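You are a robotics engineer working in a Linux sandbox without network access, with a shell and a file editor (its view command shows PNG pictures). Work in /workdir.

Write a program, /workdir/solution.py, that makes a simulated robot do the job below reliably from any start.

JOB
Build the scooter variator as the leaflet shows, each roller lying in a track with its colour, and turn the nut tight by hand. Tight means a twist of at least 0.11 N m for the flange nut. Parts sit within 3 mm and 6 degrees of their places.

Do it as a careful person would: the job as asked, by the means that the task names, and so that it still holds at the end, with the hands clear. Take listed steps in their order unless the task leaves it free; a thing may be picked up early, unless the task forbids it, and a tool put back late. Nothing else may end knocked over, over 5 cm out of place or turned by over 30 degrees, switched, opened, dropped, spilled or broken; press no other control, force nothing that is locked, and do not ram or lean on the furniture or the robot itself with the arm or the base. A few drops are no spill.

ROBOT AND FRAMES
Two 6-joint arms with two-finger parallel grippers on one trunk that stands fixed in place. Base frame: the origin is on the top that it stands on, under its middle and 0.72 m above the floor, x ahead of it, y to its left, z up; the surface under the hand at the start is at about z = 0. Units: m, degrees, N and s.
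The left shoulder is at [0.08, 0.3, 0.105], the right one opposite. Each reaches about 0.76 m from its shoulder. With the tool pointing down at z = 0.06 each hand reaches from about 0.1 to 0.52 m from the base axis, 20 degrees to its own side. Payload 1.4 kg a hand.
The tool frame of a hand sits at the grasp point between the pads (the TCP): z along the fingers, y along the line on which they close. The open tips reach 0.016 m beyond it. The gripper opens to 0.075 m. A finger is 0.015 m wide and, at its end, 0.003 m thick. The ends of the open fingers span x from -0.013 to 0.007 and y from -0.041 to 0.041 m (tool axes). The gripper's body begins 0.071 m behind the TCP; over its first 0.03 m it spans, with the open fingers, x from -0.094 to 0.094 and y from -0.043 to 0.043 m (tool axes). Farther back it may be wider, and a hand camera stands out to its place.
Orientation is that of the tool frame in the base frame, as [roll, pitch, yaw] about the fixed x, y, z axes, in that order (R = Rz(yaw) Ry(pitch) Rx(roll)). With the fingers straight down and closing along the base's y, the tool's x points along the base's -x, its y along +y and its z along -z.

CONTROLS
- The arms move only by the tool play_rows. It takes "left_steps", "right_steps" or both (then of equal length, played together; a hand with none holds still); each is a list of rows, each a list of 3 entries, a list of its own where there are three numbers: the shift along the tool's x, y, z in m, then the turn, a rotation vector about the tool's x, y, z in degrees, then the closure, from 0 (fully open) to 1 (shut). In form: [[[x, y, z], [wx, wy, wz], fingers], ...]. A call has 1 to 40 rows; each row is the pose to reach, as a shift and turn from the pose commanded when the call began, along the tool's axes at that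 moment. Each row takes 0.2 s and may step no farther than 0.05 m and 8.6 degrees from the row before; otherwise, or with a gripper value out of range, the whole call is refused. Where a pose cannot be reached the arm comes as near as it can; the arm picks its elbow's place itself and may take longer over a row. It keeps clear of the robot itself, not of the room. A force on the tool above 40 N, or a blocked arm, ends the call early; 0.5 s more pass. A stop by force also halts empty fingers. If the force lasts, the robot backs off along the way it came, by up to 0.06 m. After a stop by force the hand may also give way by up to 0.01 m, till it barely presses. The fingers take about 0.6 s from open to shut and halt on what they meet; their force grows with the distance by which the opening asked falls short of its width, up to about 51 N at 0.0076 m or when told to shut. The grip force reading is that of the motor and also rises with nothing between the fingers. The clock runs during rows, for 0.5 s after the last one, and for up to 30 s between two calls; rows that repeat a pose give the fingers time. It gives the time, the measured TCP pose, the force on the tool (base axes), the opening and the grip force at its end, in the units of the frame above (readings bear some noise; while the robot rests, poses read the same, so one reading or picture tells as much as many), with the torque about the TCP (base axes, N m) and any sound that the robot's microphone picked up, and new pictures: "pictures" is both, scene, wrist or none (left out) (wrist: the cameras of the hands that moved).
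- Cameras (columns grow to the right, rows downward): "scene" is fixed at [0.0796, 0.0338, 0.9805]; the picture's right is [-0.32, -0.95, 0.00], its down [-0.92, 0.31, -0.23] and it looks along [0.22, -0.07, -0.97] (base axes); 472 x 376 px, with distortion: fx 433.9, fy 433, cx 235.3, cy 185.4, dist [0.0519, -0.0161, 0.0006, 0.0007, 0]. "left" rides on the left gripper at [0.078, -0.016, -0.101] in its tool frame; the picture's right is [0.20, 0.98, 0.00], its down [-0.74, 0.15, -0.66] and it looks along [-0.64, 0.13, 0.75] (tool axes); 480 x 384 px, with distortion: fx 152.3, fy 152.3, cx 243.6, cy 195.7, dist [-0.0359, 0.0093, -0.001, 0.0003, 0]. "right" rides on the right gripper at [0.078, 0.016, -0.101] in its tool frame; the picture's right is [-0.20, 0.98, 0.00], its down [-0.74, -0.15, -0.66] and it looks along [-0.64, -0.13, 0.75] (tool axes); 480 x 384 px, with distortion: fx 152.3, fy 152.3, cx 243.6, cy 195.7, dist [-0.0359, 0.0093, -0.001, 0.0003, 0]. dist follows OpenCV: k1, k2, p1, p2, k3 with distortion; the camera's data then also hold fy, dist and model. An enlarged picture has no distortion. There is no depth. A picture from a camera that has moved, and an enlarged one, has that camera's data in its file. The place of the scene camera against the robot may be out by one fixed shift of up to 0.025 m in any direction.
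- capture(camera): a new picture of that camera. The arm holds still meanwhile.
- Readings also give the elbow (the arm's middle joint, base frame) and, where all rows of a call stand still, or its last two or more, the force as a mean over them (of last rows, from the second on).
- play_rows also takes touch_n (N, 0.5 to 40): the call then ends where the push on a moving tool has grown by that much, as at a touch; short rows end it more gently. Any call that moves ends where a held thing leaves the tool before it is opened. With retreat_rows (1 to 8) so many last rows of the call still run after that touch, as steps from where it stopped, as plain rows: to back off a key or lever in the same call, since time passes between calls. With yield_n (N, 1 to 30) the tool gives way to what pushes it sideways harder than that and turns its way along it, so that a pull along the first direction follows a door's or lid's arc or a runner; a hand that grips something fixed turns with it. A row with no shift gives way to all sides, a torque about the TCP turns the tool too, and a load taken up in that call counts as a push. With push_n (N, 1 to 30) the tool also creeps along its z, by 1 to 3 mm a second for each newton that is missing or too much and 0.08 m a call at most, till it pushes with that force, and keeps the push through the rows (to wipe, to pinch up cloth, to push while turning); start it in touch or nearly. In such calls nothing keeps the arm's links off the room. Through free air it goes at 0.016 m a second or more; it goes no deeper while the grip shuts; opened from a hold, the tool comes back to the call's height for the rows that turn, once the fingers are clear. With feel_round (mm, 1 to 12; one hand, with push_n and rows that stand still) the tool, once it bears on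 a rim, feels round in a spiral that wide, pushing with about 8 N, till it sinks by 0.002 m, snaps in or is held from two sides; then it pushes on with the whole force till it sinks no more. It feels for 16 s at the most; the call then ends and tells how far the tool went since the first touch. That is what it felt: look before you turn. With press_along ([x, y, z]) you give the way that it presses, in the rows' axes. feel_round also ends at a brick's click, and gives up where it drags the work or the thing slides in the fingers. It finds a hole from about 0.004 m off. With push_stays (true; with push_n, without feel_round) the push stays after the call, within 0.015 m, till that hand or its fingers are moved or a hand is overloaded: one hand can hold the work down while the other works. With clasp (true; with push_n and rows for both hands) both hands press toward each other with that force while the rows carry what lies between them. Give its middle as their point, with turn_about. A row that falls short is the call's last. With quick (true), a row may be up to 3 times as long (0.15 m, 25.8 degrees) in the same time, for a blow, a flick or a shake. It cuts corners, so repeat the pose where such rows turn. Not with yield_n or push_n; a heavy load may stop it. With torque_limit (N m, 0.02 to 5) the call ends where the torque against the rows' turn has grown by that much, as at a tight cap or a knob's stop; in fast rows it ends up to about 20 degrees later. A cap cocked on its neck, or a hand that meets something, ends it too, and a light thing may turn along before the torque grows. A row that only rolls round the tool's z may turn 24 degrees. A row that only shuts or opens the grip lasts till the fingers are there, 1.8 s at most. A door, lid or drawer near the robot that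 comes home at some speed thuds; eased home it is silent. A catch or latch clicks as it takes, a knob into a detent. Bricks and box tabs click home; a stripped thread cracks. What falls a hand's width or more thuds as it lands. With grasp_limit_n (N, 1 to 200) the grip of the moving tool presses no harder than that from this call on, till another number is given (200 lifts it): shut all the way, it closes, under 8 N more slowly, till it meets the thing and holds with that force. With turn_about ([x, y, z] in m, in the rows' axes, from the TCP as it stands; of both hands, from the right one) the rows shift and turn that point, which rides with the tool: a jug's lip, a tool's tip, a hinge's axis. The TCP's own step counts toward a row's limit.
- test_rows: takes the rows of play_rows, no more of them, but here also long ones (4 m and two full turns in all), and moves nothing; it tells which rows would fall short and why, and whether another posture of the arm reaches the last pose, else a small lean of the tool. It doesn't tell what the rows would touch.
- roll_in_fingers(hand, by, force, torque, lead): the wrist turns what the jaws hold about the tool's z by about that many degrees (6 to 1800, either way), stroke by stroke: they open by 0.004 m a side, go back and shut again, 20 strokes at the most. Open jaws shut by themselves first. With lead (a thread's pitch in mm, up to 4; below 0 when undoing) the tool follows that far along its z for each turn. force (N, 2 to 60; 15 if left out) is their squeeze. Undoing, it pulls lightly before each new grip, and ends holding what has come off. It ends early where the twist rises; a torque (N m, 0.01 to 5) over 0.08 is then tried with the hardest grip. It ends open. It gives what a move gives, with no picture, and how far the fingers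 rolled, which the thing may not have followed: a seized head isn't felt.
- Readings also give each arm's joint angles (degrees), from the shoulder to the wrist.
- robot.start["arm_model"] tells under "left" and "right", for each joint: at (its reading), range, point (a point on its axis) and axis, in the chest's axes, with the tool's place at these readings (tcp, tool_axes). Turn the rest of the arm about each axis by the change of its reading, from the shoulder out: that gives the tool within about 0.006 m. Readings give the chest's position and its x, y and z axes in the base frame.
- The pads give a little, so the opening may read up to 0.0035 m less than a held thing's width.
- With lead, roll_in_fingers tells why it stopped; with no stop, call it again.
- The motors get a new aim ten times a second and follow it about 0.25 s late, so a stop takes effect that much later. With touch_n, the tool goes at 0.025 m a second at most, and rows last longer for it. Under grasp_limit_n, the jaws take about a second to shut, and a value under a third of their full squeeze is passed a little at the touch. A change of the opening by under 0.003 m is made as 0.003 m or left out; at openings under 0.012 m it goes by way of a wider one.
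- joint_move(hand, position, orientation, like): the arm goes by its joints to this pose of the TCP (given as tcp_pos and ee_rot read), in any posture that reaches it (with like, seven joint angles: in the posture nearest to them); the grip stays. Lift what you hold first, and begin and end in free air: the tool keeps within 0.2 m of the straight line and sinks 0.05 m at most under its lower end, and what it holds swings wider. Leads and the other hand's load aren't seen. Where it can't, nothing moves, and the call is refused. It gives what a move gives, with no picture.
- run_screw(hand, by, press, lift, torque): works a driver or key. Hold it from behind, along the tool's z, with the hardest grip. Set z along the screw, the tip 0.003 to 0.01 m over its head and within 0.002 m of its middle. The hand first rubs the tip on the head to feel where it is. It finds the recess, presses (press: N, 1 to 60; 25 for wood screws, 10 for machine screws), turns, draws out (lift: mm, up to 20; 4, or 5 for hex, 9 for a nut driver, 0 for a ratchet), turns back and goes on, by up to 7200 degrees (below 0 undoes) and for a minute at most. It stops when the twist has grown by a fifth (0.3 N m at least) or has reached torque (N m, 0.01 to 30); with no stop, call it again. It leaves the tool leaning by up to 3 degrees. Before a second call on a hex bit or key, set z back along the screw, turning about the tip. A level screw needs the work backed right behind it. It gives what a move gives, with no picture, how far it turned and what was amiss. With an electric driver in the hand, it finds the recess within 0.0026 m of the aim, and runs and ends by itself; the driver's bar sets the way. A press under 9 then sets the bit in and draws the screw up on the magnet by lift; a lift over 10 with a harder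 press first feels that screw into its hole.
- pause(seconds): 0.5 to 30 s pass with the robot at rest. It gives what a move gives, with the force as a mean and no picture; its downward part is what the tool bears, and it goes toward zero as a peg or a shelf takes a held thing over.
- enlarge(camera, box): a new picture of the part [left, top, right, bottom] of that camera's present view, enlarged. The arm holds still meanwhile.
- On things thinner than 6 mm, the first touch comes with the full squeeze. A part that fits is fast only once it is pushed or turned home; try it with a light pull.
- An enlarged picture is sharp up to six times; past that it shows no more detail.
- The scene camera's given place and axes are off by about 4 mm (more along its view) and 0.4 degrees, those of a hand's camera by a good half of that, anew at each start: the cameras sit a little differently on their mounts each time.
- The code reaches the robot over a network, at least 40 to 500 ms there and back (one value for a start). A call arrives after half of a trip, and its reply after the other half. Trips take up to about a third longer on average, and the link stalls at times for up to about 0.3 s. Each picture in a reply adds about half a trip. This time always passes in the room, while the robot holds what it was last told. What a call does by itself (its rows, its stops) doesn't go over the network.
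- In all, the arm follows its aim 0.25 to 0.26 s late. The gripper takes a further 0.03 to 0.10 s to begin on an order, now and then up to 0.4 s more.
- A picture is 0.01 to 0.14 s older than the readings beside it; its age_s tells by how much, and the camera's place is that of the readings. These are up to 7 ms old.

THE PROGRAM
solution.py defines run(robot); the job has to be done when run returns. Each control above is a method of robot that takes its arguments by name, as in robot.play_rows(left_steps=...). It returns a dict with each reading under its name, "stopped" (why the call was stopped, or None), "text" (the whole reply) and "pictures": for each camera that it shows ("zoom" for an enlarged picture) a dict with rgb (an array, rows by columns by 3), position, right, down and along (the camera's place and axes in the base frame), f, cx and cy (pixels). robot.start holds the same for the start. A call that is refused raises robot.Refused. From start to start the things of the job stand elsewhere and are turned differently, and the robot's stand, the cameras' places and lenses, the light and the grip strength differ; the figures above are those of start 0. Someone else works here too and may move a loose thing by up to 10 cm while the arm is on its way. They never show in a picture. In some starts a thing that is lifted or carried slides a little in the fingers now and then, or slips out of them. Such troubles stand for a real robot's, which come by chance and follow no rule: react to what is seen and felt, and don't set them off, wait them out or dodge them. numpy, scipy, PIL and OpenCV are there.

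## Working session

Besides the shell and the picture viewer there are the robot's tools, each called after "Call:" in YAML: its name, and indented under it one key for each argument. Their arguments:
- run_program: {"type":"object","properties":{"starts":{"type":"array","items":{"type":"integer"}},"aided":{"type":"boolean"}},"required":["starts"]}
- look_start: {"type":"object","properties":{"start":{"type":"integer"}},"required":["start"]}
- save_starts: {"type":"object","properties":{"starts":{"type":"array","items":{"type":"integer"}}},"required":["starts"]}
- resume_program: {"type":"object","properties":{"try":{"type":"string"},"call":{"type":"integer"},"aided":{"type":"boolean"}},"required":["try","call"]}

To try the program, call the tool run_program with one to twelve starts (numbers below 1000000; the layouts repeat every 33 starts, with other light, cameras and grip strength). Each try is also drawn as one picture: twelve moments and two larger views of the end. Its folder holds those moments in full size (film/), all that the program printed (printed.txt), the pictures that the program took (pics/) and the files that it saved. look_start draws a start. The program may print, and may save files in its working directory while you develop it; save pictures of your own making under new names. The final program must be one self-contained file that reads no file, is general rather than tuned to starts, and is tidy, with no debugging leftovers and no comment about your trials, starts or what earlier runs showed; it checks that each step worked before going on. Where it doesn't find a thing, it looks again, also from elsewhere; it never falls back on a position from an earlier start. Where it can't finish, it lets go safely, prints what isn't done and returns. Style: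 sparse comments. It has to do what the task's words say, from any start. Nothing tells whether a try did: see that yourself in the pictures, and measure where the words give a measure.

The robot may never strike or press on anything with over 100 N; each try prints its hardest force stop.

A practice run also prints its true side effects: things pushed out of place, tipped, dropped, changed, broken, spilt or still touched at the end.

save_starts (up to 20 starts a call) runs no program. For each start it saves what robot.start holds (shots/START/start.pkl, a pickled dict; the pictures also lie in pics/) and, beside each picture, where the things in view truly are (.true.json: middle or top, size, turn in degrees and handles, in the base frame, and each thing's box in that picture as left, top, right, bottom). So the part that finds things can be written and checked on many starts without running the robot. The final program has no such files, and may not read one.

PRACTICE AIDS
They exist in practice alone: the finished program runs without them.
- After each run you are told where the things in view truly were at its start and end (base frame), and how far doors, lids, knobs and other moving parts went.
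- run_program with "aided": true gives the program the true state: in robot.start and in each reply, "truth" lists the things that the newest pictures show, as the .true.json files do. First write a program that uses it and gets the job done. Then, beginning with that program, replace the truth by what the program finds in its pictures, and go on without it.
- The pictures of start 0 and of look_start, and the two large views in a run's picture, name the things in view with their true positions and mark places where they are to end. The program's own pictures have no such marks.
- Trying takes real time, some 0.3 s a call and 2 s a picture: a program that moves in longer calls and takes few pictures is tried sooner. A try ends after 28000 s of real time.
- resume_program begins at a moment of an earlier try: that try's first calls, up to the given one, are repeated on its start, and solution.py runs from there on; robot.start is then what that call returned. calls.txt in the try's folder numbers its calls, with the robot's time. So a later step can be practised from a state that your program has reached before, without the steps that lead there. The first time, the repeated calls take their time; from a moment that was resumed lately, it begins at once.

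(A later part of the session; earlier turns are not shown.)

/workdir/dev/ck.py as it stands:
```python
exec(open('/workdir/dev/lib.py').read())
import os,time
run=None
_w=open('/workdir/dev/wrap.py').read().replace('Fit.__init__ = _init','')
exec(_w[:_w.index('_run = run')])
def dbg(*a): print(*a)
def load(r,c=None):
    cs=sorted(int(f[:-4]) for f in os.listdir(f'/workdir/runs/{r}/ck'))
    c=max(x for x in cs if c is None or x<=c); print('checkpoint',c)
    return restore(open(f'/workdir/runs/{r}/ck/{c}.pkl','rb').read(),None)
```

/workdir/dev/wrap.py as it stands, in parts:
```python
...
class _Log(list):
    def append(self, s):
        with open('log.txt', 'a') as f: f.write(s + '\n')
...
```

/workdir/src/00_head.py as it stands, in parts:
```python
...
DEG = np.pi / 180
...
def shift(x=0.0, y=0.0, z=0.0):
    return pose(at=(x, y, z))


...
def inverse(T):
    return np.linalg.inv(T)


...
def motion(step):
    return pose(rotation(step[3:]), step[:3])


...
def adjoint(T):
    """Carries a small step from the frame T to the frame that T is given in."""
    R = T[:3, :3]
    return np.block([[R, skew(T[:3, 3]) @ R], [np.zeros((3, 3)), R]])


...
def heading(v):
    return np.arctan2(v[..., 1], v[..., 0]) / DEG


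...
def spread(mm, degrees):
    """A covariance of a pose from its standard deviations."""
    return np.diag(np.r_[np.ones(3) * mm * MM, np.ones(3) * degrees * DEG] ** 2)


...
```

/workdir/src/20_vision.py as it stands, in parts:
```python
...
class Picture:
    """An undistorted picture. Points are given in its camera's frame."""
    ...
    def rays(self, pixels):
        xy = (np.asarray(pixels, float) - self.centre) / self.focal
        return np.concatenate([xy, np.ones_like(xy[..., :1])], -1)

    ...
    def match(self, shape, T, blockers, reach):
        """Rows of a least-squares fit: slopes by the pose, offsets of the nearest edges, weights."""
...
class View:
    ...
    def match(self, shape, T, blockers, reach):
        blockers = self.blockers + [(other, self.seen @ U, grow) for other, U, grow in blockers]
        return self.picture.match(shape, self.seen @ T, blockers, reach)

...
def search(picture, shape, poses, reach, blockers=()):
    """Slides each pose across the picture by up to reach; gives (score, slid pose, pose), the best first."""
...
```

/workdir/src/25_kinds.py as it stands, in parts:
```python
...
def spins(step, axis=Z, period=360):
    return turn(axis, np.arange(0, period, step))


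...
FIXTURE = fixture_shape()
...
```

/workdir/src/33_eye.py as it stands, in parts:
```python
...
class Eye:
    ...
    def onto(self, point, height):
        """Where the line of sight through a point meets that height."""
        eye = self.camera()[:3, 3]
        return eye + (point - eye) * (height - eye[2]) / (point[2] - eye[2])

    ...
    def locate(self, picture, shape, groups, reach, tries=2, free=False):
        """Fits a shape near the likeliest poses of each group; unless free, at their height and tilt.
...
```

```bash
cd /workdir && cat runs/068_start580/pics/026_zoom.json; echo; cat dev/overfix.py; cat dev/pics.py; sed -n 1,200p src/00_head.py; cat src/30_kinematics.py | head -150
```

```text
{"position": [0.0996, -0.2377, 0.2734], "right": [-0.5582, 0.8268, 0.0699], "down": [0.4451, 0.2274, 0.8662], "along": [0.7002, 0.5147, -0.4949], "f": 545.7, "cx": 78.7, "cy": 287.7, "age_s": 0.115}
"""Sheet of the zoomed pictures whose camera looks at the fixture: python dev/overfix.py OUT RUN cx cy first last step"""
import sys, json, glob, cv2, numpy as np
out, run = sys.argv[1:3]
c = np.array([float(sys.argv[3]), float(sys.argv[4]), 0.055])
rows = []
for f in sorted(glob.glob(f'/workdir/runs/{run}/pics/*.json')):
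    if 'true' in f: continue
    d = json.load(open(f))
    if 'position' not in d: continue
    R = np.array([d['right'], d['down'], d['along']]); p = R @ (c - np.array(d['position']))
    if p[2] <= 0.05 or p[2] > 0.35: continue
    im = cv2.imread(f[:-5] + '.png'); h, w = im.shape[:2]
    u, v = p[:2] / p[2] * d['f'] + [d['cx'], d['cy']]
    r = 0.056 / p[2] * d['f']
    if abs(u - w / 2) < 0.15 * w and abs(v - h / 2) < 0.2 * h and 0.2 * h < r < 0.6 * h:
        rows.append((f.split('/')[-1][:3], im))
print(len(rows), [n for n, _ in rows])
ims = []
for n, im in rows[int(sys.argv[5]):int(sys.argv[6]):int(sys.argv[7])]:
    im = np.ascontiguousarray(im[::-1, ::-1]); im = cv2.resize(im, (400, 320), interpolation=cv2.INTER_AREA)
    im = ((im / 255.) ** .75 * 255).astype(np.uint8); cv2.putText(im, n, (3, 14), 0, .5, (0, 255, 255), 1); ims.append(im)
while len(ims) % 4: ims.append(0 * ims[0])
cv2.imwrite(out, np.vstack([np.hstack(ims[i:i + 4]) for i in range(0, len(ims), 4)]))
import sys, cv2, numpy as np, glob
out, cols, w, run = sys.argv[1], int(sys.argv[2]), int(sys.argv[3]), sys.argv[4]
ims = []
for n in sys.argv[5:]:
    for f in sorted(glob.glob(f'/workdir/runs/{run}/pics/{int(n):03d}_*.png')):
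        im = cv2.imread(f)
        if 'scene' not in f: im = np.ascontiguousarray(im[::-1, ::-1])
        im = cv2.resize(im, (w, int(w * .8)), interpolation=cv2.INTER_AREA); im = ((im / 255.) ** .75 * 255).astype(np.uint8)
        cv2.putText(im, n, (3, 14), 0, .5, (0, 255, 255), 1); ims.append(im)
while len(ims) % cols: ims.append(0 * ims[0])
cv2.imwrite(out, np.vstack([np.hstack(ims[i:i + cols]) for i in range(0, len(ims), cols)]))
"""Builds a scooter variator: sleeve, rollers, ramp plate, slide pieces, spacer and nut."""
from contextlib import suppress

import cv2
import numpy as np
from scipy.spatial import ConvexHull
from scipy.spatial.transform import Rotation

MM = 1e-3
DEG = np.pi / 180
X, Y, Z = np.eye(3)


class Trouble(Exception):
    """The job can't go on; the message says why."""


class Setback(Trouble):
    """A step did not work and may be tried again."""


# ---------------------------------------------------------------- rigid motion

def pose(rot=np.eye(3), at=(0, 0, 0)):
    T = np.zeros(np.broadcast_shapes(np.shape(rot)[:-2], np.shape(at)[:-1]) + (4, 4))
    T[..., :3, :3], T[..., :3, 3], T[..., 3, 3] = rot, at, 1
    return T


def shift(x=0.0, y=0.0, z=0.0):
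    return pose(at=(x, y, z))


def rotation(vector):
    return cv2.Rodrigues(np.array(vector, float))[0]


def turn(axis, degrees):
    K, a = skew(axis), np.asarray(degrees, float)[..., None, None] * DEG
    return pose(np.eye(3) + np.sin(a) * K + (1 - np.cos(a)) * K @ K)


def rotvec(rot):
    return Rotation.from_matrix(rot[:3, :3]).as_rotvec()


def inverse(T):
    return np.linalg.inv(T)


def apply(T, points):
    """Takes one pose with any points, or a stack of poses with a list of points."""
    moved = np.asarray(points) @ np.swapaxes(T[..., :3, :3], -1, -2)
    return moved + (T[:3, 3] if T.ndim == 2 else T[..., None, :3, 3])


def motion(step):
    return pose(rotation(step[3:]), step[:3])


def between(A, B):
    """The step, in A's axes, that leads from A to B."""
    D = inverse(A) @ B
    return np.r_[D[:3, 3], rotvec(D)]


def skew(v):
    return np.array([[0, -v[2], v[1]], [v[2], 0, -v[0]], [-v[1], v[0], 0]])


def adjoint(T):
    """Carries a small step from the frame T to the frame that T is given in."""
    R = T[:3, :3]
    return np.block([[R, skew(T[:3, 3]) @ R], [np.zeros((3, 3)), R]])


def norm(v):
    return np.linalg.norm(v, axis=-1)


def unit(v):
    return v / np.maximum(norm(v), 1e-12)[..., None]


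def heading(v):
    return np.arctan2(v[..., 1], v[..., 0]) / DEG


def wrap(degrees, period=360):
    return (degrees + period / 2) % period - period / 2


def spread(mm, degrees):
    """A covariance of a pose from its standard deviations."""
    return np.diag(np.r_[np.ones(3) * mm * MM, np.ones(3) * degrees * DEG] ** 2)


def rigid(columns):
    U, _, V = np.linalg.svd(np.array(columns, float).T)
    return U @ V


# ---------------------------------------------------------------- kinematics

# Joints: base turn, shoulder, elbow, wrist pitch, wrist yaw, roll; degrees, the same way round on both arms.
LOW = np.array([-145, -88, -58, -88, -88, -118.0])
HIGH = np.array([145, 118, 85, 88, 88, 118.0])
AXES = [Z, Y, Y, Y, -Z, X]
LINKS = [shift(0.02), shift(z=0.264), shift(0.245, 0, 0.06), shift(0.074), pose(),
         shift(0.1662, 0, -0.044) @ turn(Y, 90)]


def chain(base, q):
    """The frames of the six joints and of the tool."""
    frames, T = [], base
    for i in range(6):
        frames.append(T @ turn(AXES[i], q[..., i]))
        T = frames[-1] @ LINKS[i]
    return frames + [T]


def solve(base, tool):
    """Joint angles for a tool pose; NaN where it is too far off."""
    wrist = inverse(base) @ tool @ inverse(LINKS[5])
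    swing = heading(wrist[..., :3, 3])
    wrist = shift(-LINKS[0][0, 3]) @ turn(Z, -swing) @ wrist
    pitch = np.arctan2(-wrist[..., 2, 0], wrist[..., 0, 0])
    yaw = -np.arcsin(wrist[..., 1, 0].clip(-1, 1)) / DEG
    roll = heading((turn(Z, yaw) @ turn(Y, -pitch / DEG) @ wrist)[..., 1:3, 1])
    out, up = wrist[..., 0, 3] - LINKS[3][0, 3] * np.cos(pitch), wrist[..., 2, 3] + LINKS[3][0, 3] * np.sin(pitch)
    upper, fore = norm(LINKS[1][:3, 3]), norm(LINKS[2][:3, 3])
    cosine = (out ** 2 + up ** 2 - upper ** 2 - fore ** 2) / (2 * upper * fore)
    bend = np.where(np.abs(cosine) < 1, np.arccos(cosine.clip(-1, 1)), np.nan)
    shoulder = (np.arctan2(out, up) - np.arctan2(fore * np.sin(bend), upper + fore * np.cos(bend))) / DEG
    elbow = (bend - np.arctan2(LINKS[2][0, 3], LINKS[2][2, 3])) / DEG
    return np.stack([swing, shoulder, elbow, pitch / DEG - shoulder - elbow, yaw, roll], -1)


def leeway(q):
    """Degrees to the nearest joint limit."""
    return np.nan_to_num(np.minimum(q - LOW, HIGH - q).min(-1), nan=-99)


class Linkage:
    """Where an arm truly is for its readings: joint offsets, sag, the base's and the camera's seat."""
    SAG = np.array([0, 1.5, -1, 10, 11, 0])
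    DOUBT = np.r_[[2.5] * 6, 0, 1.5, 2, 5, 6, 8, [3 * MM] * 3, [0.8 * DEG] * 3, [2 * MM] * 3, [0.3 * DEG] * 3]

    def __init__(self, base, mount, errors):
        self.offsets, self.sag = errors[:6], self.SAG + errors[6:12]
        self.base, self.mount = base @ motion(errors[12:18]), mount @ motion(errors[18:])

    def _bend(self, q):
        frames = chain(pose(), q)
        weight = (frames[6] @ shift(-0.02, 0, -0.12))[..., :3, 3]
        levers = [(np.cross(Z, weight - frame[..., :3, 3]) * (frame[..., :3, :3] @ axis)).sum(-1)
                  for frame, axis in zip(frames, AXES)]
        return self.offsets + self.sag * np.stack(levers, -1)

    def frames(self, q):
        return chain(self.base, q + self._bend(q))

    def tool(self, q):
        return self.frames(q)[-1]

    def joints(self, tool):
        q = solve(self.base, tool)
        return q - self._bend(q - self._bend(q))


class Calibration:
    """A Kalman filter. A model is a function that gives a pose in a camera's frame for a state."""

    def __init__(self):
        self.state, self.covariance = np.zeros(0), np.zeros((0, 0))

    def enrol(self, doubt):
        n = len(self.state)
        self.state = np.r_[self.state, 0 * doubt]
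        self.covariance = np.pad(self.covariance, (0, len(doubt))) + np.diag(np.r_[np.zeros(n), doubt ** 2])
        return slice(n, len(self.state))

    def _slopes(self, model):
        T = model(self.state)
        return T, np.array([between(T, model(self.state + e)) / 1e-5 for e in 1e-5 * np.eye(len(self.state))]).T

    def expect(self, model):
        T, J = self._slopes(model)
        return T, J @ self.covariance @ J.T

    def learn(self, model, fit, noise):
        """noise is what the model leaves unexplained, as a covariance in the camera's frame."""
        carry = adjoint(inverse(fit.pose))
        weight = fit.weight(carry @ noise @ carry.T)
        before = self.state
        for _ in range(2):
            T, J = self._slopes(model)
            gain = self.covariance @ J.T @ np.linalg.solve(np.eye(6) + weight @ J @ self.covariance @ J.T, weight)
            self.state = before + gain @ (between(T, fit.pose) + J @ (self.state - before))
        self.covariance -= gain @ J @ self.covariance
        self.covariance = (self.covariance + self.covariance.T) / 2
```

```bash
cd /workdir && python dev/pics.py view/z.png 3 520 068_start580 25 26 32 58 62 64 && echo ok
```

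```text
ok
```

View /workdir/view/z.png

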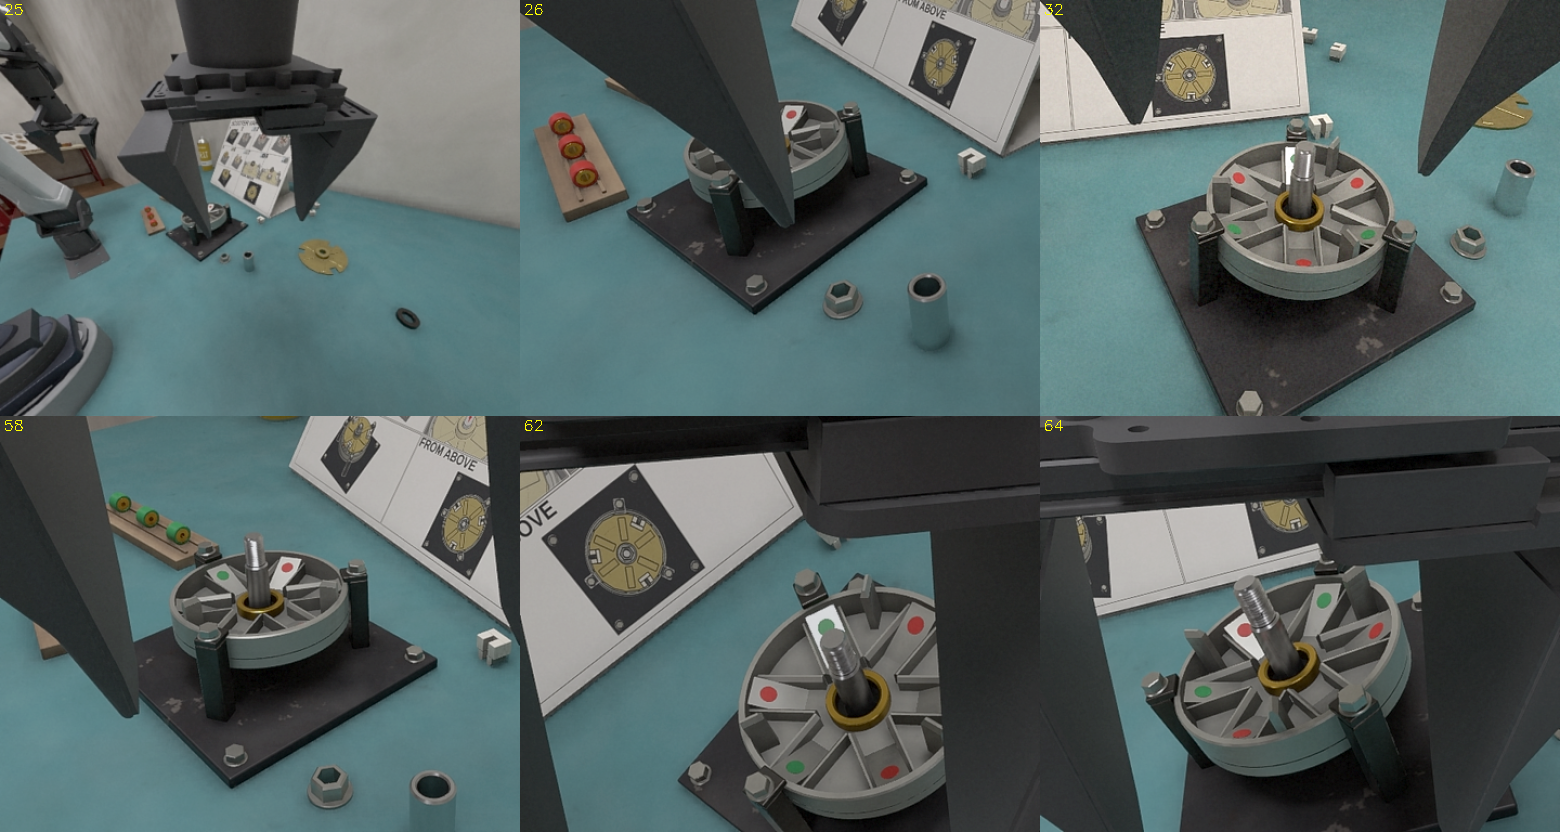

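```bash
cd /workdir && cat src/35_arm.py | head -120 && cat > /tmp/t580.py <<'E'
exec(open('/workdir/dev/ck.py').read())
from PIL import Image
B=load('069_start580',170)
arm=B.arms[1]
def pic(run,n,gains):
    f=glob.glob(f'/workdir/runs/{run}/pics/{n:03d}_*.json')[0]; d=json.load(open(f)); d['rgb']=np.array(Image.open(f[:-5]+'.png').convert('RGB')); return Picture(d,gains)
arm.opening=0.075
class Mock(Eye):
    def __init__(s,T,arm): s.T=T; s.arm=arm
    def camera(s,state=None): return s.T
    def blockers(s): return s.arm.blockers()
    def doubt(s,T):
        seen=inverse(s.T)@T; carry=adjoint(inverse(seen)); return carry@spread(8,3)@carry.T
p=pic('068_start580',26,arm.gains); w=pic('068_start580',25,arm.gains)
for k in range(6):
    rng=np.random.default_rng(k)
    cam=p.stated@motion(rng.normal(size=6)*np.r_[[.002]*3,[.5*DEG]*3])
    eye=Mock(cam,arm)
    ray=cam[:3,3]+cam[:3,:3]@p.rays(p.size/2)
    spot=eye.onto(ray,0.025)
    fit=eye.locate(p,FIXTURE,[shift(*spot[:2])@spins(5)],0.04,tries=6)
    print(k,spot,fit.share,fit.count,fit.place[:2,3],heading(fit.place[:3,0]))
E
python /tmp/t580.py
```

```text
# ---------------------------------------------------------------- arms

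OPEN = 0.075
LOOKOUT = (-25, 15, 80)


class Arm(Eye):
    """Moves by joint angles, which it turns into rows; q is where the joints read, aim where they are told to be."""

    def __init__(self, robot, side, calibration):
        super().__init__(robot, side, calibration)
        self.outward = 1 if side == "left" else -1
        self.base = shift(*robot.start["chest position"]) @ shift(0.06, 0.3 * self.outward)
        self.rest = np.r_[60 * self.outward, LOOKOUT, 0, 0]
        self.note(robot.start)
        self.mount = inverse(chain(self.base, self.q)[-1]) @ self.lens.stated
        self.slot = calibration.enrol(Linkage.DOUBT)
        self.aim, self.closure = self.q, 0.0
        self.load, self.width, self.grasped, self.depth_bias = None, 0.0, None, None

    def note(self, reply):
        rot = Rotation.from_euler("xyz", reply[self.name + "_ee_rot"], degrees=True).as_matrix()
        self.q = solve(self.base, pose(rot, reply[self.name + "_tcp_pos"]))
        self.opening, self.twist = reply[self.name + "_gripper_width"], reply[self.name + "_torque"][2]
        self.posture = list(reply[self.name + "_joint angles"])
        return reply

    def linkage(self, state=None):
        return Linkage(self.base, self.mount, (self.calibration.state if state is None else state)[self.slot])

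    def tool(self):
        return self.linkage().tool(self.q)

    def camera(self, state=None):
        linkage = self.linkage(state)
        return linkage.tool(self.q) @ linkage.mount

    def blockers(self):
        """The fingers and what they hold."""
        tool = inverse(self.linkage().mount)
        held = [(self.load.kind.shape, tool @ self.load.pose, 1 * MM)] if self.load else []
        return [(finger_shape(self.opening), tool, 1 * MM)] + held

    def anchor(self):
        """Makes the commanded pose known again."""
        T = chain(self.base, self.aim)[-1]
        angles = Rotation.from_matrix(T[:3, :3]).as_euler("xyz", degrees=True)
        with suppress(self.robot.Refused):
            self.note(self.robot.joint_move(hand=self.name, position=T[:3, 3].tolist(), orientation=angles.tolist(),
                                            like=self.posture))

    def play(self, waypoints, pace=0.035, **options):
        aims = [self.aim]
        for q in np.clip(waypoints, LOW, HIGH):
            tools = chain(self.base, np.linspace(aims[-1], q, 11))[-1]
            steps = np.array([between(a, b) for a, b in zip(tools, tools[1:])])
            rows = int(10 * max(norm(steps[:, :3]).max() / pace, norm(steps[:, 3:]).max() / (7.5 * DEG))) + 1
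            aims += list(np.linspace(aims[-1], q, rows + 1)[1:])
        aims = np.array(aims[1:])
        for first in range(0, len(aims), 40):
            here, some = chain(self.base, self.aim)[-1], aims[first:first + 40]
            steps = [between(here, T) for T in chain(self.base, some)[-1]]
            rows = [[s[:3].tolist(), (s[3:] / DEG).tolist(), self.closure] for s in steps]
            reply = self.note(self.robot.play_rows(**{self.name + "_steps": rows}, **options))
            self.aim, refused = some[-1], "out of reach" in reply["text"]
            if reply["stopped"] or refused:
                self.aim = self.q
                self.anchor()
            if self.load and self.opening < self.width - 5 * MM:
                kind, self.load = self.load.kind, None
                raise Setback(f"the {kind.name} slipped")
            if refused:
                dbg('REFUSED', reply['text'][:200], self.q.round())
                raise Setback(f"the {self.name} arm can't get there")
            if reply["stopped"] and "torque_limit" not in options:
                raise Setback(f"the {self.name} arm was {reply['stopped']}")
        return reply

    def follow(self, waypoints):
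        """Passes through the waypoints without cutting their corners."""
        return self.play([q for q in waypoints for _ in range(2)][:-1], pace=0.04 if self.load is None else 0.025)

    def glide(self, *tools):
        """Goes to poses near by in straight lines."""
        linkage = self.linkage()
        path = [linkage.tool(self.aim)]
        for tool in tools:
            step = between(path[-1], tool)
            n = 1 + int(max(norm(step[:3]) / 0.012, norm(step[3:]) / (6 * DEG)))
            path += [path[-1] @ motion(step * k / n) for k in range(1, n + 1)]
        q = linkage.joints(np.array(path[1:]))
        if leeway(q).min() < -3:
            raise Setback(f"the {self.name} arm can't get there")
        self.play(q)

    def nudge(self, step):
        self.glide(shift(*step) @ self.linkage().tool(self.aim))

    def miss(self, tool, point):
        """How far a point of the tool's frame, and the aim for it, are from where that pose has it."""
        return [apply(tool, point) - apply(self.linkage().tool(q), point) for q in (self.q, self.aim)]

    def settle(self, tool, point, tolerance):
        """Works against the joints' friction until the point is in place."""
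        for _ in range(16):
            miss, aimed = self.miss(tool, point)
            if norm(miss[:2]) < tolerance and abs(miss[2]) < 1.5 * MM:
                break
            if norm(miss - aimed) > 0.022:
                raise Setback(f"something holds the {self.name} hand up")
            self.nudge(miss * [0.7, 0.7, 0.5])

    def lower(self, tool, point, step=2.5 * MM, lag=11 * MM):
        """Comes down to a pose, holding its course, or till something bears the tool. Gives how far short it ends."""
        for _ in range(120):
            miss, aimed = self.miss(tool, point)
            if miss[2] > -0.4 * MM or aimed[2] - miss[2] > lag:
                break
            side = np.clip(0.7 * miss - aimed, -6 * MM, 6 * MM) + aimed
            self.nudge([*side[:2], np.clip(0.7 * miss[2], -step, -0.8 * MM)])
checkpoint 162
0 [0.28 0.05 0.03] 0.5148279952550415 434 [0.31 0.08] -8.151410913935525
1 [0.29 0.06 0.02] 0.8198529411764706 669 [0.31 0.09] -3.9660098285971332
2 [0.29 0.07 0.03] 0.8223039215686274 671 [0.31 0.1 ] -3.7797515690017622
3 [0.28 0.05 0.02] 0.6194581280788177 503 [0.3  0.08] -2.6664355775755006
4 [0.28 0.04 0.02] 0.3805970149253731 306 [0.31 0.07] -94.64360514677549
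5 [0.27 0.04 0.02] 0.5195266272189349 439 [0.3  0.08] -7.363037629212382
```

```bash
cd /workdir && python - <<'E'
import glob,re,numpy as np
rows=[]
for f in sorted(glob.glob('runs/0[3-6]*_start*/log.txt')):
    L=open(f).read().split('\n')
    if not L or not L[0].startswith('fit 0 other'): continue
    sh=[]
    for l in L:
        m=re.match(r'fit \d+ (\S+( \S+)?) share (\S+) n (\d+)',l)
        if not m: break
        if m[1]=='other': continue
        if m[1]!='fixture': break
        sh.append(float(m[3]))
    if len(sh)>8: rows.append((f.split('/')[1],sh))
print(len(rows))
for n,sh in rows[-70:]: print(n,'first',sh[:6],'rest',' '.join('%d'%(100*s) for s in sh[6:]))
E
sed -n 120,200p src/35_arm.py
```

```text
50
031_start15 first [0.93, 0.81, 0.71, 0.72, 0.93, 0.58] rest 71 72 72 78 81 77 70 68 66 72 78 71 74 75
031_start20 first [0.83, 0.71, 0.81, 0.69, 0.68, 0.67] rest 79 75 72 79 84 74 80 77 70 65 71 73 74 69
031_start21 first [0.79, 0.4, 0.79, 0.67, 0.49, 0.37] rest 61 79 80 70 77 81 82 75 78 76 74 76 76 71
031_start22 first [0.35, 0.32, 0.32, 0.32, 0.33, 0.29] rest 16 11 15 15 13 15 21 26 31 22 34 26 14 16 18 19 14 18 12 10 10 10 12 9 25 22 24 23 22 25 11 13 14 14 11 10 74 84 66 51 53 66 81 71 80 77 83 81 86 83 79 83 72 74 77 78
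031_start24 first [0.85, 0.73, 0.67, 0.54, 0.54, 0.83] rest 37 80 76 77 79 77 72 79 74 69 65 64 73 74
031_start25 first [0.9, 0.77, 0.68, 0.68, 0.57, 0.89] rest 75 60 77 82 76 74 70 57 72 61 66 65 72 67
031_start26 first [0.93, 0.8, 0.79, 0.9, 0.56, 0.71] rest 69 80 71 82 79 80 80 55 74 71 74 78 75 70
031_start28 first [0.86, 0.73, 0.91, 0.87, 0.7, 0.78] rest 74 84 83 75 76 81 81 77 75 81 80 77 87 72
032_start29 first [0.18, 0.26, 0.19, 0.19, 0.24, 0.21] rest 75 75 63 47 47 49 83 70 84 76 80 78 78 77 78 74 63 79 81 75
032_start30 first [0.85, 0.76, 0.84, 0.57, 0.66, 0.84] rest 56 79 82 76 78 87 80 81 67 74 76 68 72 70
032_start31 first [0.73, 0.73, 0.73, 0.6, 0.73, 0.73] rest 86 74 66 67 55 85 83 77 80 75 81 77 79 73 67 60 65 69 67 64
032_start32 first [0.91, 0.74, 0.77, 0.71, 0.7, 0.66] rest 76 81 77 66 71 82 72 73 75 71 61 69 73 73
032_start34 first [0.85, 0.74, 0.66, 0.84, 0.56, 0.55] rest 79 73 77 70 78 86 70 74 64 62 67 66 62 67
032_start35 first [0.88, 0.75, 0.7, 0.7, 0.87, 0.87] rest 83 74 80 79 79 79 79 82 72 76 78 77 76 72
032_start42 first [0.23, 0.23, 0.21, 0.25, 0.26, 0.18] rest 41 49 39 30 33 39 21 23 21 23 28 28 42 24 56 35 23 28 57 37 43 38 75 35 64 80 80 84 78 84 87 79 75 71 75 72 78 76
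032_start46 first [0.89, 0.77, 0.67, 0.66, 0.84, 0.85] rest 39 71 74 72 66 69 66 69 82 64 71 63 68 71
034_start271 first [0.92, 0.79, 0.58, 0.7, 0.91, 0.69] rest 80 70 79 84 73 78 74 82 74 70 73 78 72 76
034_start304 first [0.94, 0.81, 0.88, 0.85, 0.73, 0.59] rest 82 73 83 86 75 78 81 84 69 65 75 76 65 73
035_start400 first [0.9, 0.78, 0.67, 0.67, 0.9, 0.87] rest 64 69 79 61 77 61 66 76 75 72 73 79 74 71
035_start401 first [0.86, 0.73, 0.87, 0.69, 0.69, 0.5] rest 80 68 81 60 82 64 80 76 83 78 76 76 84 81
035_start402 first [0.93, 0.81, 0.71, 0.71, 0.76, 0.57] rest 76 66 56 73 69 72 71 81 70 66 74 65 77 73
035_start404 first [0.91, 0.79, 0.69, 0.69, 0.88, 0.57] rest 79 84 81 77 78 88 84 81 83 79 79 78 79 80
035_start407 first [0.88, 0.75, 0.66, 0.68, 0.68, 0.69] rest 64 73 74 57 81 74 63 74 74 79 69 77 70 76
035_start408 first [0.9, 0.77, 0.86, 0.54, 0.68, 0.54] rest 81 77 76 80 82 71 77 82 81 75 76 79 77 76
035_start409 first [0.87, 0.76, 0.65, 0.83, 0.83, 0.65] rest 83 77 84 77 82 85 70 75 86 71 76 69 75 76
035_start410 first [0.88, 0.75, 0.66, 0.66, 0.53, 0.86] rest 86 69 78 71 82 73 84 76 66 75 76 70 74 75
057_start528 first [0.82, 0.7, 0.68, 0.5, 0.68, 0.51] rest 57 69 75 71 75 76 72 76 68 64 71 75 73 68
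057_start529 first [0.92, 0.8, 0.9, 0.7, 0.71, 0.73] rest 79 78 78 75 77 76 89 79 80 79 78 76 78 79
057_start530 first [0.88, 0.77, 0.67, 0.57, 0.86, 0.67] rest 81 81 82 77 82 81 78 84 75 75 83 75 72 74
057_start531 first [0.88, 0.75, 0.84, 0.68, 0.67, 0.56] rest 81 56 73 75 62 67 67 78 75 64 73 81 76 80
057_start532 first [0.93, 0.81, 0.52, 0.57, 0.7, 0.72] rest 61 68 75 64 71 73 54 75 72 68 70 68 73 69
057_start533 first [0.86, 0.74, 0.66, 0.49, 0.67, 0.81] rest 78 80 77 79 66 69 80 78 84 81 79 79 76 82
057_start534 first [0.22, 0.2, 0.21, 0.2, 0.29, 0.21] rest 20 20 19 18 18 18 15 16 17 17 12 16 81 62 65 64 59 38 79 76 74 80 82 77 74 82 72 65 71 64 69 64
057_start535 first [0.89, 0.77, 0.72, 0.55, 0.71, 0.7] rest 78 69 66 79 75 79 79 82 70 70 73 76 69 75
057_start536 first [0.91, 0.79, 0.7, 0.57, 0.73, 0.9] rest 63 75 77 76 72 75 57 76 79 73 78 76 77 74
057_start537 first [0.51, 0.42, 0.37, 0.38, 0.37, 0.26] rest 56 77 72 77 67 79 78 72 67 67 70 68 75 66
057_start538 first [0.79, 0.79, 0.68, 0.68, 0.62, 0.62] rest 77 65 70 61 74 72 64 84 72 76 81 71 72 80
057_start539 first [0.9, 0.75, 0.82, 0.7, 0.68, 0.54] rest 81 75 84 66 80 64 82 81 84 79 69 76 82 69
058_start540 first [0.94, 0.81, 0.72, 0.94, 0.72, 0.88] rest 71 57 71 73 68 71 67 86 69 69 76 77 71 80
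058_start541 first [0.86, 0.73, 0.65, 0.55, 0.65, 0.83] rest 43 82 82 76 81 81 83 78 86 76 77 71 79 79
058_start542 first [0.89, 0.76, 0.67, 0.56, 0.67, 0.85] rest 42 77 66 80 79 67 80 76 68 75 76 69 72 74
058_start543 first [0.88, 0.76, 0.66, 0.84, 0.55, 0.56] rest 70 73 67 70 74 72 77 64 75 72 82 77 80 74
058_start544 first [0.86, 0.74, 0.88, 0.85, 0.7, 0.7] rest 70 76 74 62 70 78 69 78 77 72 61 74 77 73
058_start545 first [0.91, 0.78, 0.85, 0.58, 0.68, 0.68] rest 82 79 78 79 65 82 78 44 81 62 72 68 72 69
058_start546 first [0.91, 0.81, 0.69, 0.68, 0.85, 0.57] rest 74 76 79 83 73 77 78 86 72 69 76 73 77 66
058_start547 first [0.17, 0.17, 0.18, 0.19, 0.18, 0.19] rest 19 23 19 19 23 20 21 22 21 22 18 17 10 12 9 10 12 10 52 40 64 44 48 36 40 73 79 75 82 81 81 79 82 65 63 73 72 69
058_start548 first [0.87, 0.74, 0.67, 0.66, 0.86, 0.55] rest 82 68 64 80 70 76 76 56 71 62 70 74 69 71
058_start549 first [0.88, 0.76, 0.67, 0.72, 0.72, 0.55] rest 63 83 81 76 82 87 82 78 79 77 76 80 77 72
063_start563 first [0.17, 0.22, 0.17, 0.18, 0.17, 0.17] rest 15 16 14 16 15 14 17 18 12 13 15 17 54 35 77 63 28 64 71 74 75 74 74 74 74 83 70 73 78 73 74 75
069_start580 first [0.69, 0.32, 0.4, 0.36, 0.45, 0.22] rest 32 70 78 69 76 78 77 79 82 72 67 75 79 69
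            self.nudge([*side[:2], np.clip(0.7 * miss[2], -step, -0.8 * MM)])
        return -miss[2]

    def press(self, tool, point, lag):
        """Goes down a guide, giving way sideways, till it is there or lags that much. Gives how far short it ends."""
        for _ in range(60):
            miss, aimed = self.miss(tool, point)
            trail = aimed[2] - miss[2]
            if miss[2] > -0.4 * MM or trail > lag:
                break
            down = np.clip(0.7 * miss[2], -5 * MM, -1.5 * MM)
            self.nudge([*(aimed - 0.7 * miss)[:2], down])
        return -miss[2]

    def grip(self, opening, **options):
        self.closure = float(np.clip(1 - opening / OPEN, 0, 1))
        return self.play([self.aim], **options)

    def measure_fingers(self):
        """Learns where the camera sits against the fingers."""
        def model(state):
            return inverse(self.linkage(state).mount)

        for opening in 0.024, OPEN:
            self.grip(opening)
            picture, shape = self.zoom(apply(self.tool(), -0.006 * Z), 0.022 + opening / 2.6), finger_shape(opening)
            T, covariance = self.calibration.expect(model)
            carry = adjoint(inverse(T))
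            noise = spread([0.1, 0.1, 0.3 if opening == OPEN else 2], 0.05)
            start = search(picture, shape, [T], 0.007)[0][1]
            fit = Fit([picture], shape, start, T, covariance + carry @ noise @ carry.T, reach=8)
            if fit.share > 0.5:
                self.calibration.learn(model, fit, noise)
        return fit.share > 0.5
```

```bash
cd /workdir && python - <<'E'
import glob,re,json,numpy as np
m=[]
for f in sorted(glob.glob('runs/0[3-6]*_start*/log.txt')):
    for l in open(f):
        if l.startswith('dots'):
            v=np.array(re.search(r'\[(.*?)\]',l)[1].split(),float); m.append((np.abs(v).min().round(1),f.split('/')[1]))
print(sorted(m)[:12],len(m))
rows=[];names=set()
for s in range(33):
    seen={}
    for f in glob.glob(f'shots/{s}/**/*.true.json',recursive=True):
        d=json.load(open(f)); d=d if isinstance(d,list) else d.get('things',d)
        for t in d:
            p=t.get('middle') or t.get('top'); names.add(t['name'])
            if p: seen[(t['name'],tuple(np.round(p,2)))]=p
    for (n,_),p in seen.items():
        rows.append((s,n,*p[:2],min(np.hypot(p[0]-.06,p[1]-y) for y in(.3,-.3))))
print(names)
for r in sorted(rows,key=lambda r:-r[4]):
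    if r[4]>0.47 and 'leaflet' not in r[1]: print(r[0],r[1],*np.round(r[2:],3))
E
grep -n "ident left\|SETBACK\|plan " runs/064_start596/log.txt | head -60
```

```text
[(np.float64(4.0), '032_start35'), (np.float64(4.0), '057_start538'), (np.float64(5.0), '057_start530'), (np.float64(5.0), '063_start563'), (np.float64(5.0), '064_start596'), (np.float64(5.0), '064_start629'), (np.float64(5.3), '058_start544'), (np.float64(5.7), '032_start34'), (np.float64(5.8), '057_start539'), (np.float64(5.9), '057_start531'), (np.float64(6.0), '035_start410'), (np.float64(6.0), '058_start542')] 54
{'red roller', 'belt spray can', 'green roller', 'long steel sleeve', 'leaflet', 'grooved roller strip', 'flange nut', 'notched ramp plate', 'short black spacer', 'white slide piece'}
119:ident left slide piece 0.53 contrast 0.69 tilt 0.0 [ 325.48 -570.8     8.5 ]
126:ident left slide piece 0.51 contrast 0.79 tilt 0.0 [ 266.91 -588.37    8.5 ]
142:plan sleeve 1.6 right lean 0.0 tilt 0.0
166:SETBACK the sleeve slipped call 162 tip [ 287.16 -268.7   144.02] fixture [ 301.59 -299.89]
250:ident left sleeve 0.51 contrast 0.73 tilt 90.0 [ 246.17 -224.85   10.54]
257:ident left sleeve 0.56 contrast 0.73 tilt 90.0 [ 254.91 -192.04   10.54]
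261:ident left sleeve 0.58 contrast 0.60 tilt 90.0 [663.62 219.86  10.54]
280:ident left sleeve 0.53 contrast 0.71 tilt 90.0 [ 261.92 -206.36   10.54]
286:plan sleeve 6.2 left lean 50.0 tilt 90.0 RELAY [ 0.2  -0.08] 0.0 40.0
306:SETBACK the sleeve is not where it was call 248 tip [ 247.54 -181.48   26.26] fixture [ 301.52 -299.91]
384:ident left sleeve 0.57 contrast 0.46 tilt 90.0 [  81.35 -220.45   10.54]
388:ident left sleeve 0.55 contrast 0.73 tilt 90.0 [ 254.59 -190.88   10.54]
395:ident left sleeve 0.56 contrast 0.67 tilt 90.0 [ 231.91 -211.54   10.54]
411:ident left sleeve 0.61 contrast 0.77 tilt 90.0 [636.64 204.31  10.54]
415:ident left sleeve 0.54 contrast 0.69 tilt 90.0 [ 657.53 -137.02   10.54]
460:ident left sleeve 0.55 contrast 0.69 tilt 90.0 [ 252.5  -182.86   10.54]
464:ident left sleeve 0.53 contrast 0.40 tilt 90.0 [ 402.76 -331.65   10.54]
468:ident left sleeve 0.55 contrast 0.52 tilt 90.0 [669.32 190.66  10.54]
478:ident left sleeve 0.56 contrast 0.54 tilt 90.0 [ 230.75 -248.27   10.54]
486:SETBACK no sleeve is to be seen call 360 tip [223.88 378.11 187.46] fixture [ 301.35 -299.99]
561:ident left sleeve 0.65 contrast 0.54 tilt 90.0 [  81.24 -196.33   10.54]
565:ident left sleeve 0.53 contrast 0.67 tilt 90.0 [ 246.77 -224.51   10.54]
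569:ident left sleeve 0.52 contrast 0.60 tilt 90.0 [661.87 195.27  10.54]
573:ident left sleeve 0.58 contrast 0.71 tilt 90.0 [ 255.03 -190.47   10.54]
592:ident left sleeve 0.52 contrast 0.71 tilt 90.0 [ 656.54 -138.91   10.54]
599:ident left sleeve 0.54 contrast 0.69 tilt 90.0 [ 349.39 -228.2    10.54]
605:plan sleeve 8.4 left lean 52.0 tilt 90.0 RELAY [ 0.2  -0.08] 0.0 40.0
627:plan sleeve 1.6 right lean 0.0 tilt 0.0
637:SETBACK the sleeve is not where it was call 451 tip [ 239.59 -190.18   64.2 ] fixture [ 301.42 -299.85]
718:ident left sleeve 0.64 contrast 0.54 tilt 90.0 [  81.34 -197.27   10.54]
722:ident left sleeve 0.60 contrast 0.71 tilt 90.0 [ 255.57 -191.78   10.54]
726:ident left sleeve 0.51 contrast 0.73 tilt 90.0 [ 247.62 -226.29   10.54]
787:ident left sleeve 0.55 contrast 0.71 tilt 90.0 [ 251.89 -183.79   10.54]
791:ident left sleeve 0.51 contrast 0.40 tilt 90.0 [ 403.49 -331.44   10.54]
795:ident left sleeve 0.53 contrast 0.52 tilt 90.0 [670.25 190.31  10.54]
807:SETBACK no sleeve is to be seen call 561 tip [225.67 378.9  184.94] fixture [ 301.36 -299.82]
888:ident left sleeve 0.56 contrast 0.73 tilt 90.0 [ 253.74 -191.42   10.54]
895:ident left sleeve 0.54 contrast 0.62 tilt 90.0 [660.43 193.68  10.54]
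921:plan sleeve 8.4 left lean 52.0 tilt 90.0 RELAY [ 0.2  -0.11] 0.0 40.0
943:SETBACK the sleeve is out of reach call 646 tip [ 251.8  -186.58   26.37] fixture [ 301.43 -299.72]
1020:ident left sleeve 0.59 contrast 0.46 tilt 90.0 [  82.17 -219.56   10.54]
1027:ident left sleeve 0.51 contrast 0.69 tilt 90.0 [ 247.5  -224.83   10.54]
1049:ident left sleeve 0.63 contrast 0.69 tilt 90.0 [644.1  201.95  10.54]
1059:plan sleeve 9.4 right lean 42.0 tilt 90.0 RELAY [ 0.2  -0.17] 10.0 40.0
1081:plan sleeve 9.1 right lean 31.0 tilt 78.0 RELAY [ 0.17 -0.08] 10.0 40.0
1091:SETBACK the sleeve is not where it was call 732 tip [ 261.29 -218.06   45.31] fixture [ 301.44 -299.67]
1164:ident left sleeve 0.56 contrast 0.46 tilt 90.0 [  80.84 -219.1    10.54]
1168:ident left sleeve 0.56 contrast 0.73 tilt 90.0 [ 254.8  -190.99   10.54]
1175:ident left sleeve 0.50 contrast 0.73 tilt 90.0 [ 246.06 -225.67   10.54]
1240:ident left sleeve 0.54 contrast 0.69 tilt 90.0 [ 250.48 -183.64   10.54]
1247:ident left sleeve 0.51 contrast 0.56 tilt 90.0 [670.97 218.31  10.54]
1251:ident left sleeve 0.59 contrast 0.58 tilt 90.0 [ 231.4  -248.07   10.54]
1261:SETBACK no sleeve is to be seen call 843 tip [223.4  380.58 185.02] fixture [ 301.5  -299.57]
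1344:ident left sleeve 0.60 contrast 0.71 tilt 90.0 [ 255.29 -191.38   10.54]
1348:ident left sleeve 0.54 contrast 0.65 tilt 90.0 [ 240.55 -209.51   10.54]
1352:ident left sleeve 0.51 contrast 0.58 tilt 90.0 [663.91 220.5   10.54]
1374:ident left sleeve 0.69 contrast 0.56 tilt 90.0 [646.2  200.19  10.54]
1382:ident left sleeve 0.66 contrast 0.65 tilt 90.0 [ 352.23 -227.65   10.54]
1424:ident left sleeve 0.57 contrast 0.69 tilt 90.0 [ 250.76 -184.2    10.54]
1441:SETBACK no sleeve is to be seen call 956 tip [223.66 381.08 185.93] fixture [ 301.53 -299.5 ]
```

```bash
cd /workdir && cat src/60_handle.py
```

```text
# ---------------------------------------------------------------- handling

LIFT, BACK = 0.012, 0.025
PLAY = 0.011
PINCH = shift(*TIP - 0.004 * Z)


class Way:
    """Which arm takes which part and how; with a stop, the part is put down there and not fitted."""

    def __init__(self, cost, arm, part, width, hold, stop=None):
        self.cost, self.arm, self.part, self.width, self.hold, self.stop = cost, arm, part, width, hold, stop


def hover(tool):
    return shift(z=LIFT) @ tool @ shift(z=-BACK)


def cheapest(ways):
    return min(ways, key=lambda way: way.cost)


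class Handler(Survey):
    """Takes parts up, keeps track of how they sit in the fingers and lets them go."""

    def in_fixture(self, part):
        return norm((part.middle() - self.fixture()[:3, 3])[:2]) < 0.06

    def table_costs(self, arm, tools, width, part):
        openings = [width + PLAY] + [width] * int(self.in_fixture(part))
        return np.max([self.room.costs(arm, tools, opening, LIFT, BACK, part) for opening in openings], 0)

    def sight_part(self, arm, part):
        """Looks at a loose part from close by and corrects its pose. Tells whether it lies as was thought."""
        kind, spot = part.kind, part.middle()
        picture, reach = arm.zoom(spot, kind.radius + 0.02), 0.008 + kind.radius / 2
        near = shift(*spot) @ turn(Z, [0] if kind.axis[2] else [-8, 0, 8]) @ shift(*-spot) @ part.pose
        lies = self.lying_at(arm, spot, kind, [0, GROOVE] if kind in ROLLERS else [0])
        fits = []
        for groups, free, credit in ([near], False, 1), (lies, False, 0.85), ([near] + lies, True, 0.7):
            if not free or all(fit.share < 0.72 for _, fit in fits):
                fit = arm.locate(picture, kind.shape, groups, reach, free=free)
                # The sleeve mirrors the table, so that its sides may not show.
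                least = 0.4 if kind is SLEEVE and credit == 1 else 0.55
                if fit and fit.share > least and shows_colour(picture, kind, fit.pose):
                    fits.append((credit * fit.merit, fit))
        dbg('table', kind.name, *['%.2f/%d' % (f.share, m) for m, f in fits])
        if not fits:
            self.room.loose.remove(part)
            self.absent.append(part)
            raise Setback(f"the {kind.name} is not where it was")
        fit = max(fits, key=lambda f: f[0])[1]
        dbg('   moved', mmdeg(between(part.pose, fit.place)), 'contrast %.2f' % picture.contrast(kind.shape, fit.pose), 'tilt', kind.tilt(fit.place).round(), apply(fit.place, kind.middle) * 1e3)
        step, part.pose = between(part.pose, fit.place), fit.place
        self.room.strips = [strip for strip in self.room.strips if strip.distance(part.middle()) > 0]
        return norm(step[3:]) < 25 * DEG

    def pick(self, way):
        """Lifts the part; gives False if it turns out to call for another grasp."""
        arm, part, hold, kind = way.arm, way.part, way.hold, way.part.kind
        arm.grip(way.width + PLAY)
        self.travel(arm, arm.linkage().joints(hover(part.pose @ hold)))
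        for _ in range(2):
            if not self.sight_part(arm, part):
                return False
            tool = part.pose @ hold
            if np.isinf(self.table_costs(arm, tool[None], way.width, part)[0]):
                return False
            above = shift(z=part.heights().max() + 0.005 - apply(tool, TIP)[2]) @ tool
            arm.glide(above)
        arm.settle(above, TIP, 1 * MM)
        short = arm.lower(tool, TIP, 4 * MM)
        dbg('pick', kind.name, arm.name, 'short %.1f' % (short * 1e3), mmdeg(between(tool, arm.tool())))
        if short > 3 * MM:
            raise Setback(f"the fingers don't get down to the {kind.name}")
        if short < -1.5 * MM:
            arm.settle(tool, TIP, 1.5 * MM)
        arm.width = way.width
        arm.grip(way.width - 0.009)
        arm.play([arm.aim] * 2)
        if abs(arm.opening - way.width + 0.001) > 0.003:
            dbg('opening', arm.opening)
            raise Setback(f"the fingers missed the {kind.name}")
        self.room.loose.remove(part)
        arm.grasped = inverse(hold @ motion(between(tool, arm.tool()) * [1, 0, 1, 0, 1, 0]))
        arm.load, arm.depth_bias = Part(kind, arm.grasped), None
        self.sight_load(arm)
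        on_shaft = norm((part.middle() - self.fixture()[:3, 3])[:2]) < 0.008
        tool = shift(z=on_shaft * max(0, SHAFT_TOP - part.heights().min())) @ tool
        arm.glide(shift(z=LIFT) @ tool, hover(tool))
        self.sight_load(arm)
        return True

    def fit_load(self, arm, covariance):
        """The fit of the held part in a new picture; None where the fixture hides too much of it."""
        kind, tool = arm.load.kind, inverse(arm.linkage().mount)
        picture = arm.zoom(apply(arm.tool() @ arm.load.pose, kind.middle), kind.radius + 0.008)
        blockers, expected = arm.blockers()[:1], tool @ arm.load.pose
        whole = len(picture.outline(kind.shape, expected, blockers)[0])
        blockers.append((FIXTURE, inverse(arm.camera()) @ self.fixture(), 1 * MM))
        if len(picture.outline(kind.shape, expected, blockers)[0]) < 0.7 * whole:
            dbg('load hidden')
            return None
        starts = tool @ PINCH @ turn(Y, np.arange(-24, 25, 6)) @ inverse(PINCH) @ arm.load.pose
        starts = [expected] + [T for _, T, _ in search(picture, kind.shape, starts, 0.008, blockers)[:2]]
        fits = [Fit([picture], kind.shape, T, expected, covariance, blockers, 8) for T in starts]
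        fit = max(fits, key=lambda f: f.merit + 5 * (f is fits[0]))
        if fit.share < 0.45:
            raise Setback(f"the {kind.name} can't be made out in the fingers")
        return fit

    def sight_load(self, arm):
        """Measures how the part sits in the fingers, and whether it has slid since it was first seen there."""
        kind, mount = arm.load.kind, arm.linkage().mount
        carry = adjoint(inverse(arm.grasped) @ PINCH)
        spin = spread(0, [0, 0, 4 * (kind in (SLEEVE, PLATE, SPACER))])
        tight = carry @ spread([1, 0.2, 0.8], [0.3, 1.5, 0.3]) @ carry.T + spin
        slack = carry @ spread([4, 0.2, 4], [0.3, 12, 0.3]) @ carry.T + spin
        fit = self.fit_load(arm, slack)
        if fit is None:
            return
        dbg('load', kind.name, round(fit.share, 2), fit.count, 'raw', mmdeg(between(PINCH, mount @ fit.pose @ inverse(arm.grasped) @ PINCH)), 'w %.1f' % (arm.opening * 1e3))
        prior = inverse(mount) @ arm.grasped
        sight = unit(apply(prior, kind.middle))
        if arm.depth_bias is None:
            held = fit.fused(prior, tight, kind.radius)
            if fit.share > 0.7:
                arm.grasped = mount @ held
                arm.depth_bias = np.clip(apply(fit.pose - held, kind.middle) @ sight, -2.5 * MM, 2.5 * MM)
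        else:
            fit.pose = shift(*-arm.depth_bias * sight) @ fit.pose
            held = fit.fused(prior, slack, kind.radius)
            if norm(np.cross(apply(held - prior, kind.shape.points), sight)).mean() > 1 * MM:
                dbg('SLID', kind.name, mmdeg(between(PINCH, mount @ held @ inverse(arm.grasped) @ PINCH)))
                arm.grasped = mount @ held
            else:
                held = fit.fused(prior, tight, kind.radius)
        arm.load.pose = mount @ held

    def release(self, arm, rise):
        tool = arm.tool()
        arm.glide(tool)
        arm.load = None
        arm.grip(arm.width + 0.005)
        arm.glide(shift(z=rise) @ tool)

    def free_spots(self, part):
        """Places of bare table, well clear of everything, the nearest to the part's way first."""
        size = 2 * int((part.kind.radius + 0.012) / CELL) + 1
        wide = cv2.erode(self.bare.astype(np.uint8), cv2.getStructuringElement(cv2.MORPH_ELLIPSE, (size, size)))
        spots = GRID[::15, ::15][wide[::15, ::15] > 0]
        solids = self.room.robot(parked=True) + self.room.things(skip=part)
        gaps = np.min([solid.distance(spots) for solid in solids], 0)
        spots = spots[(gaps > part.kind.radius + 0.025) & (spots[:, 0] > 0.1)] * [1, 1, 0]
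        way = norm(spots - part.middle()) + 1.2 * norm(spots - self.fixture()[:3, 3])
        return spots[np.argsort(way)][:60:3]

    def stops(self, arm, part, width, holds, costs):
        """Ways to put a part down as nearly upright as one of these grasps allows."""
        kind, spots = part.kind, self.free_spots(part)
        turned = DOWN @ turn(Y, PITCHES)[:, None] @ inverse(holds)
        costs = costs + kind.tilt(turned) / 4
        ways = []
        for i, j in enumerate(costs.argmin(1)):
            if len(spots) and costs[i, j] < costs.min() + 5:
                places = flat(pose(at=spots)[:, None] @ spins(30) @ kind.standing(turned[i, j]))
                totals = costs[i, j] + self.table_costs(arm, places @ holds[j], width, part)
                totals += 3 * norm(places[:, :3, 3] - part.middle())
                ways += [Way(cost, arm, part, width, holds[j], place) for cost, place in zip(totals, places)]
        return [way for way in ways if np.isfinite(way.cost)]

    def set_down(self, arm, place):
        kind, tool = arm.load.kind, place @ inverse(arm.load.pose)
        self.travel(arm, arm.linkage().joints(hover(tool)))
        with suppress(Setback):
            self.sight_load(arm)
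        tool = shift(z=-Part(kind, tool @ arm.load.pose).heights().min()) @ tool
        arm.glide(shift(z=0.008) @ tool)
        if arm.lower(shift(z=-0.005) @ tool, TIP, lag=9 * MM) > 9 * MM:
            raise Setback(f"the {kind.name} doesn't get down to the table")
        spot = apply(arm.tool() @ arm.load.pose, kind.middle)
        self.release(arm, LIFT + BACK)
        part = self.identify(arm, arm.zoom(spot, kind.radius + 0.025), spot, [kind], [0])
        if part is None:
            raise Setback(f"the {kind.name} did not stay where it was put")
        self.room.loose.append(part)

    def let_go(self, arm):
        """Puts down whatever the hand holds, and opens it."""
        if arm.load:
            part = Part(arm.load.kind, arm.tool() @ arm.load.pose)
            ways = self.stops(arm, part, arm.width, inverse(arm.load.pose)[None], 0)
            if not ways:
                raise Setback(f"there is no place to put the {part.kind.name} down")
            self.set_down(arm, cheapest(ways).stop)
        elif OPEN * (1 - arm.closure) < arm.width:
            arm.grip(max(arm.opening, arm.width) + 0.006)
```

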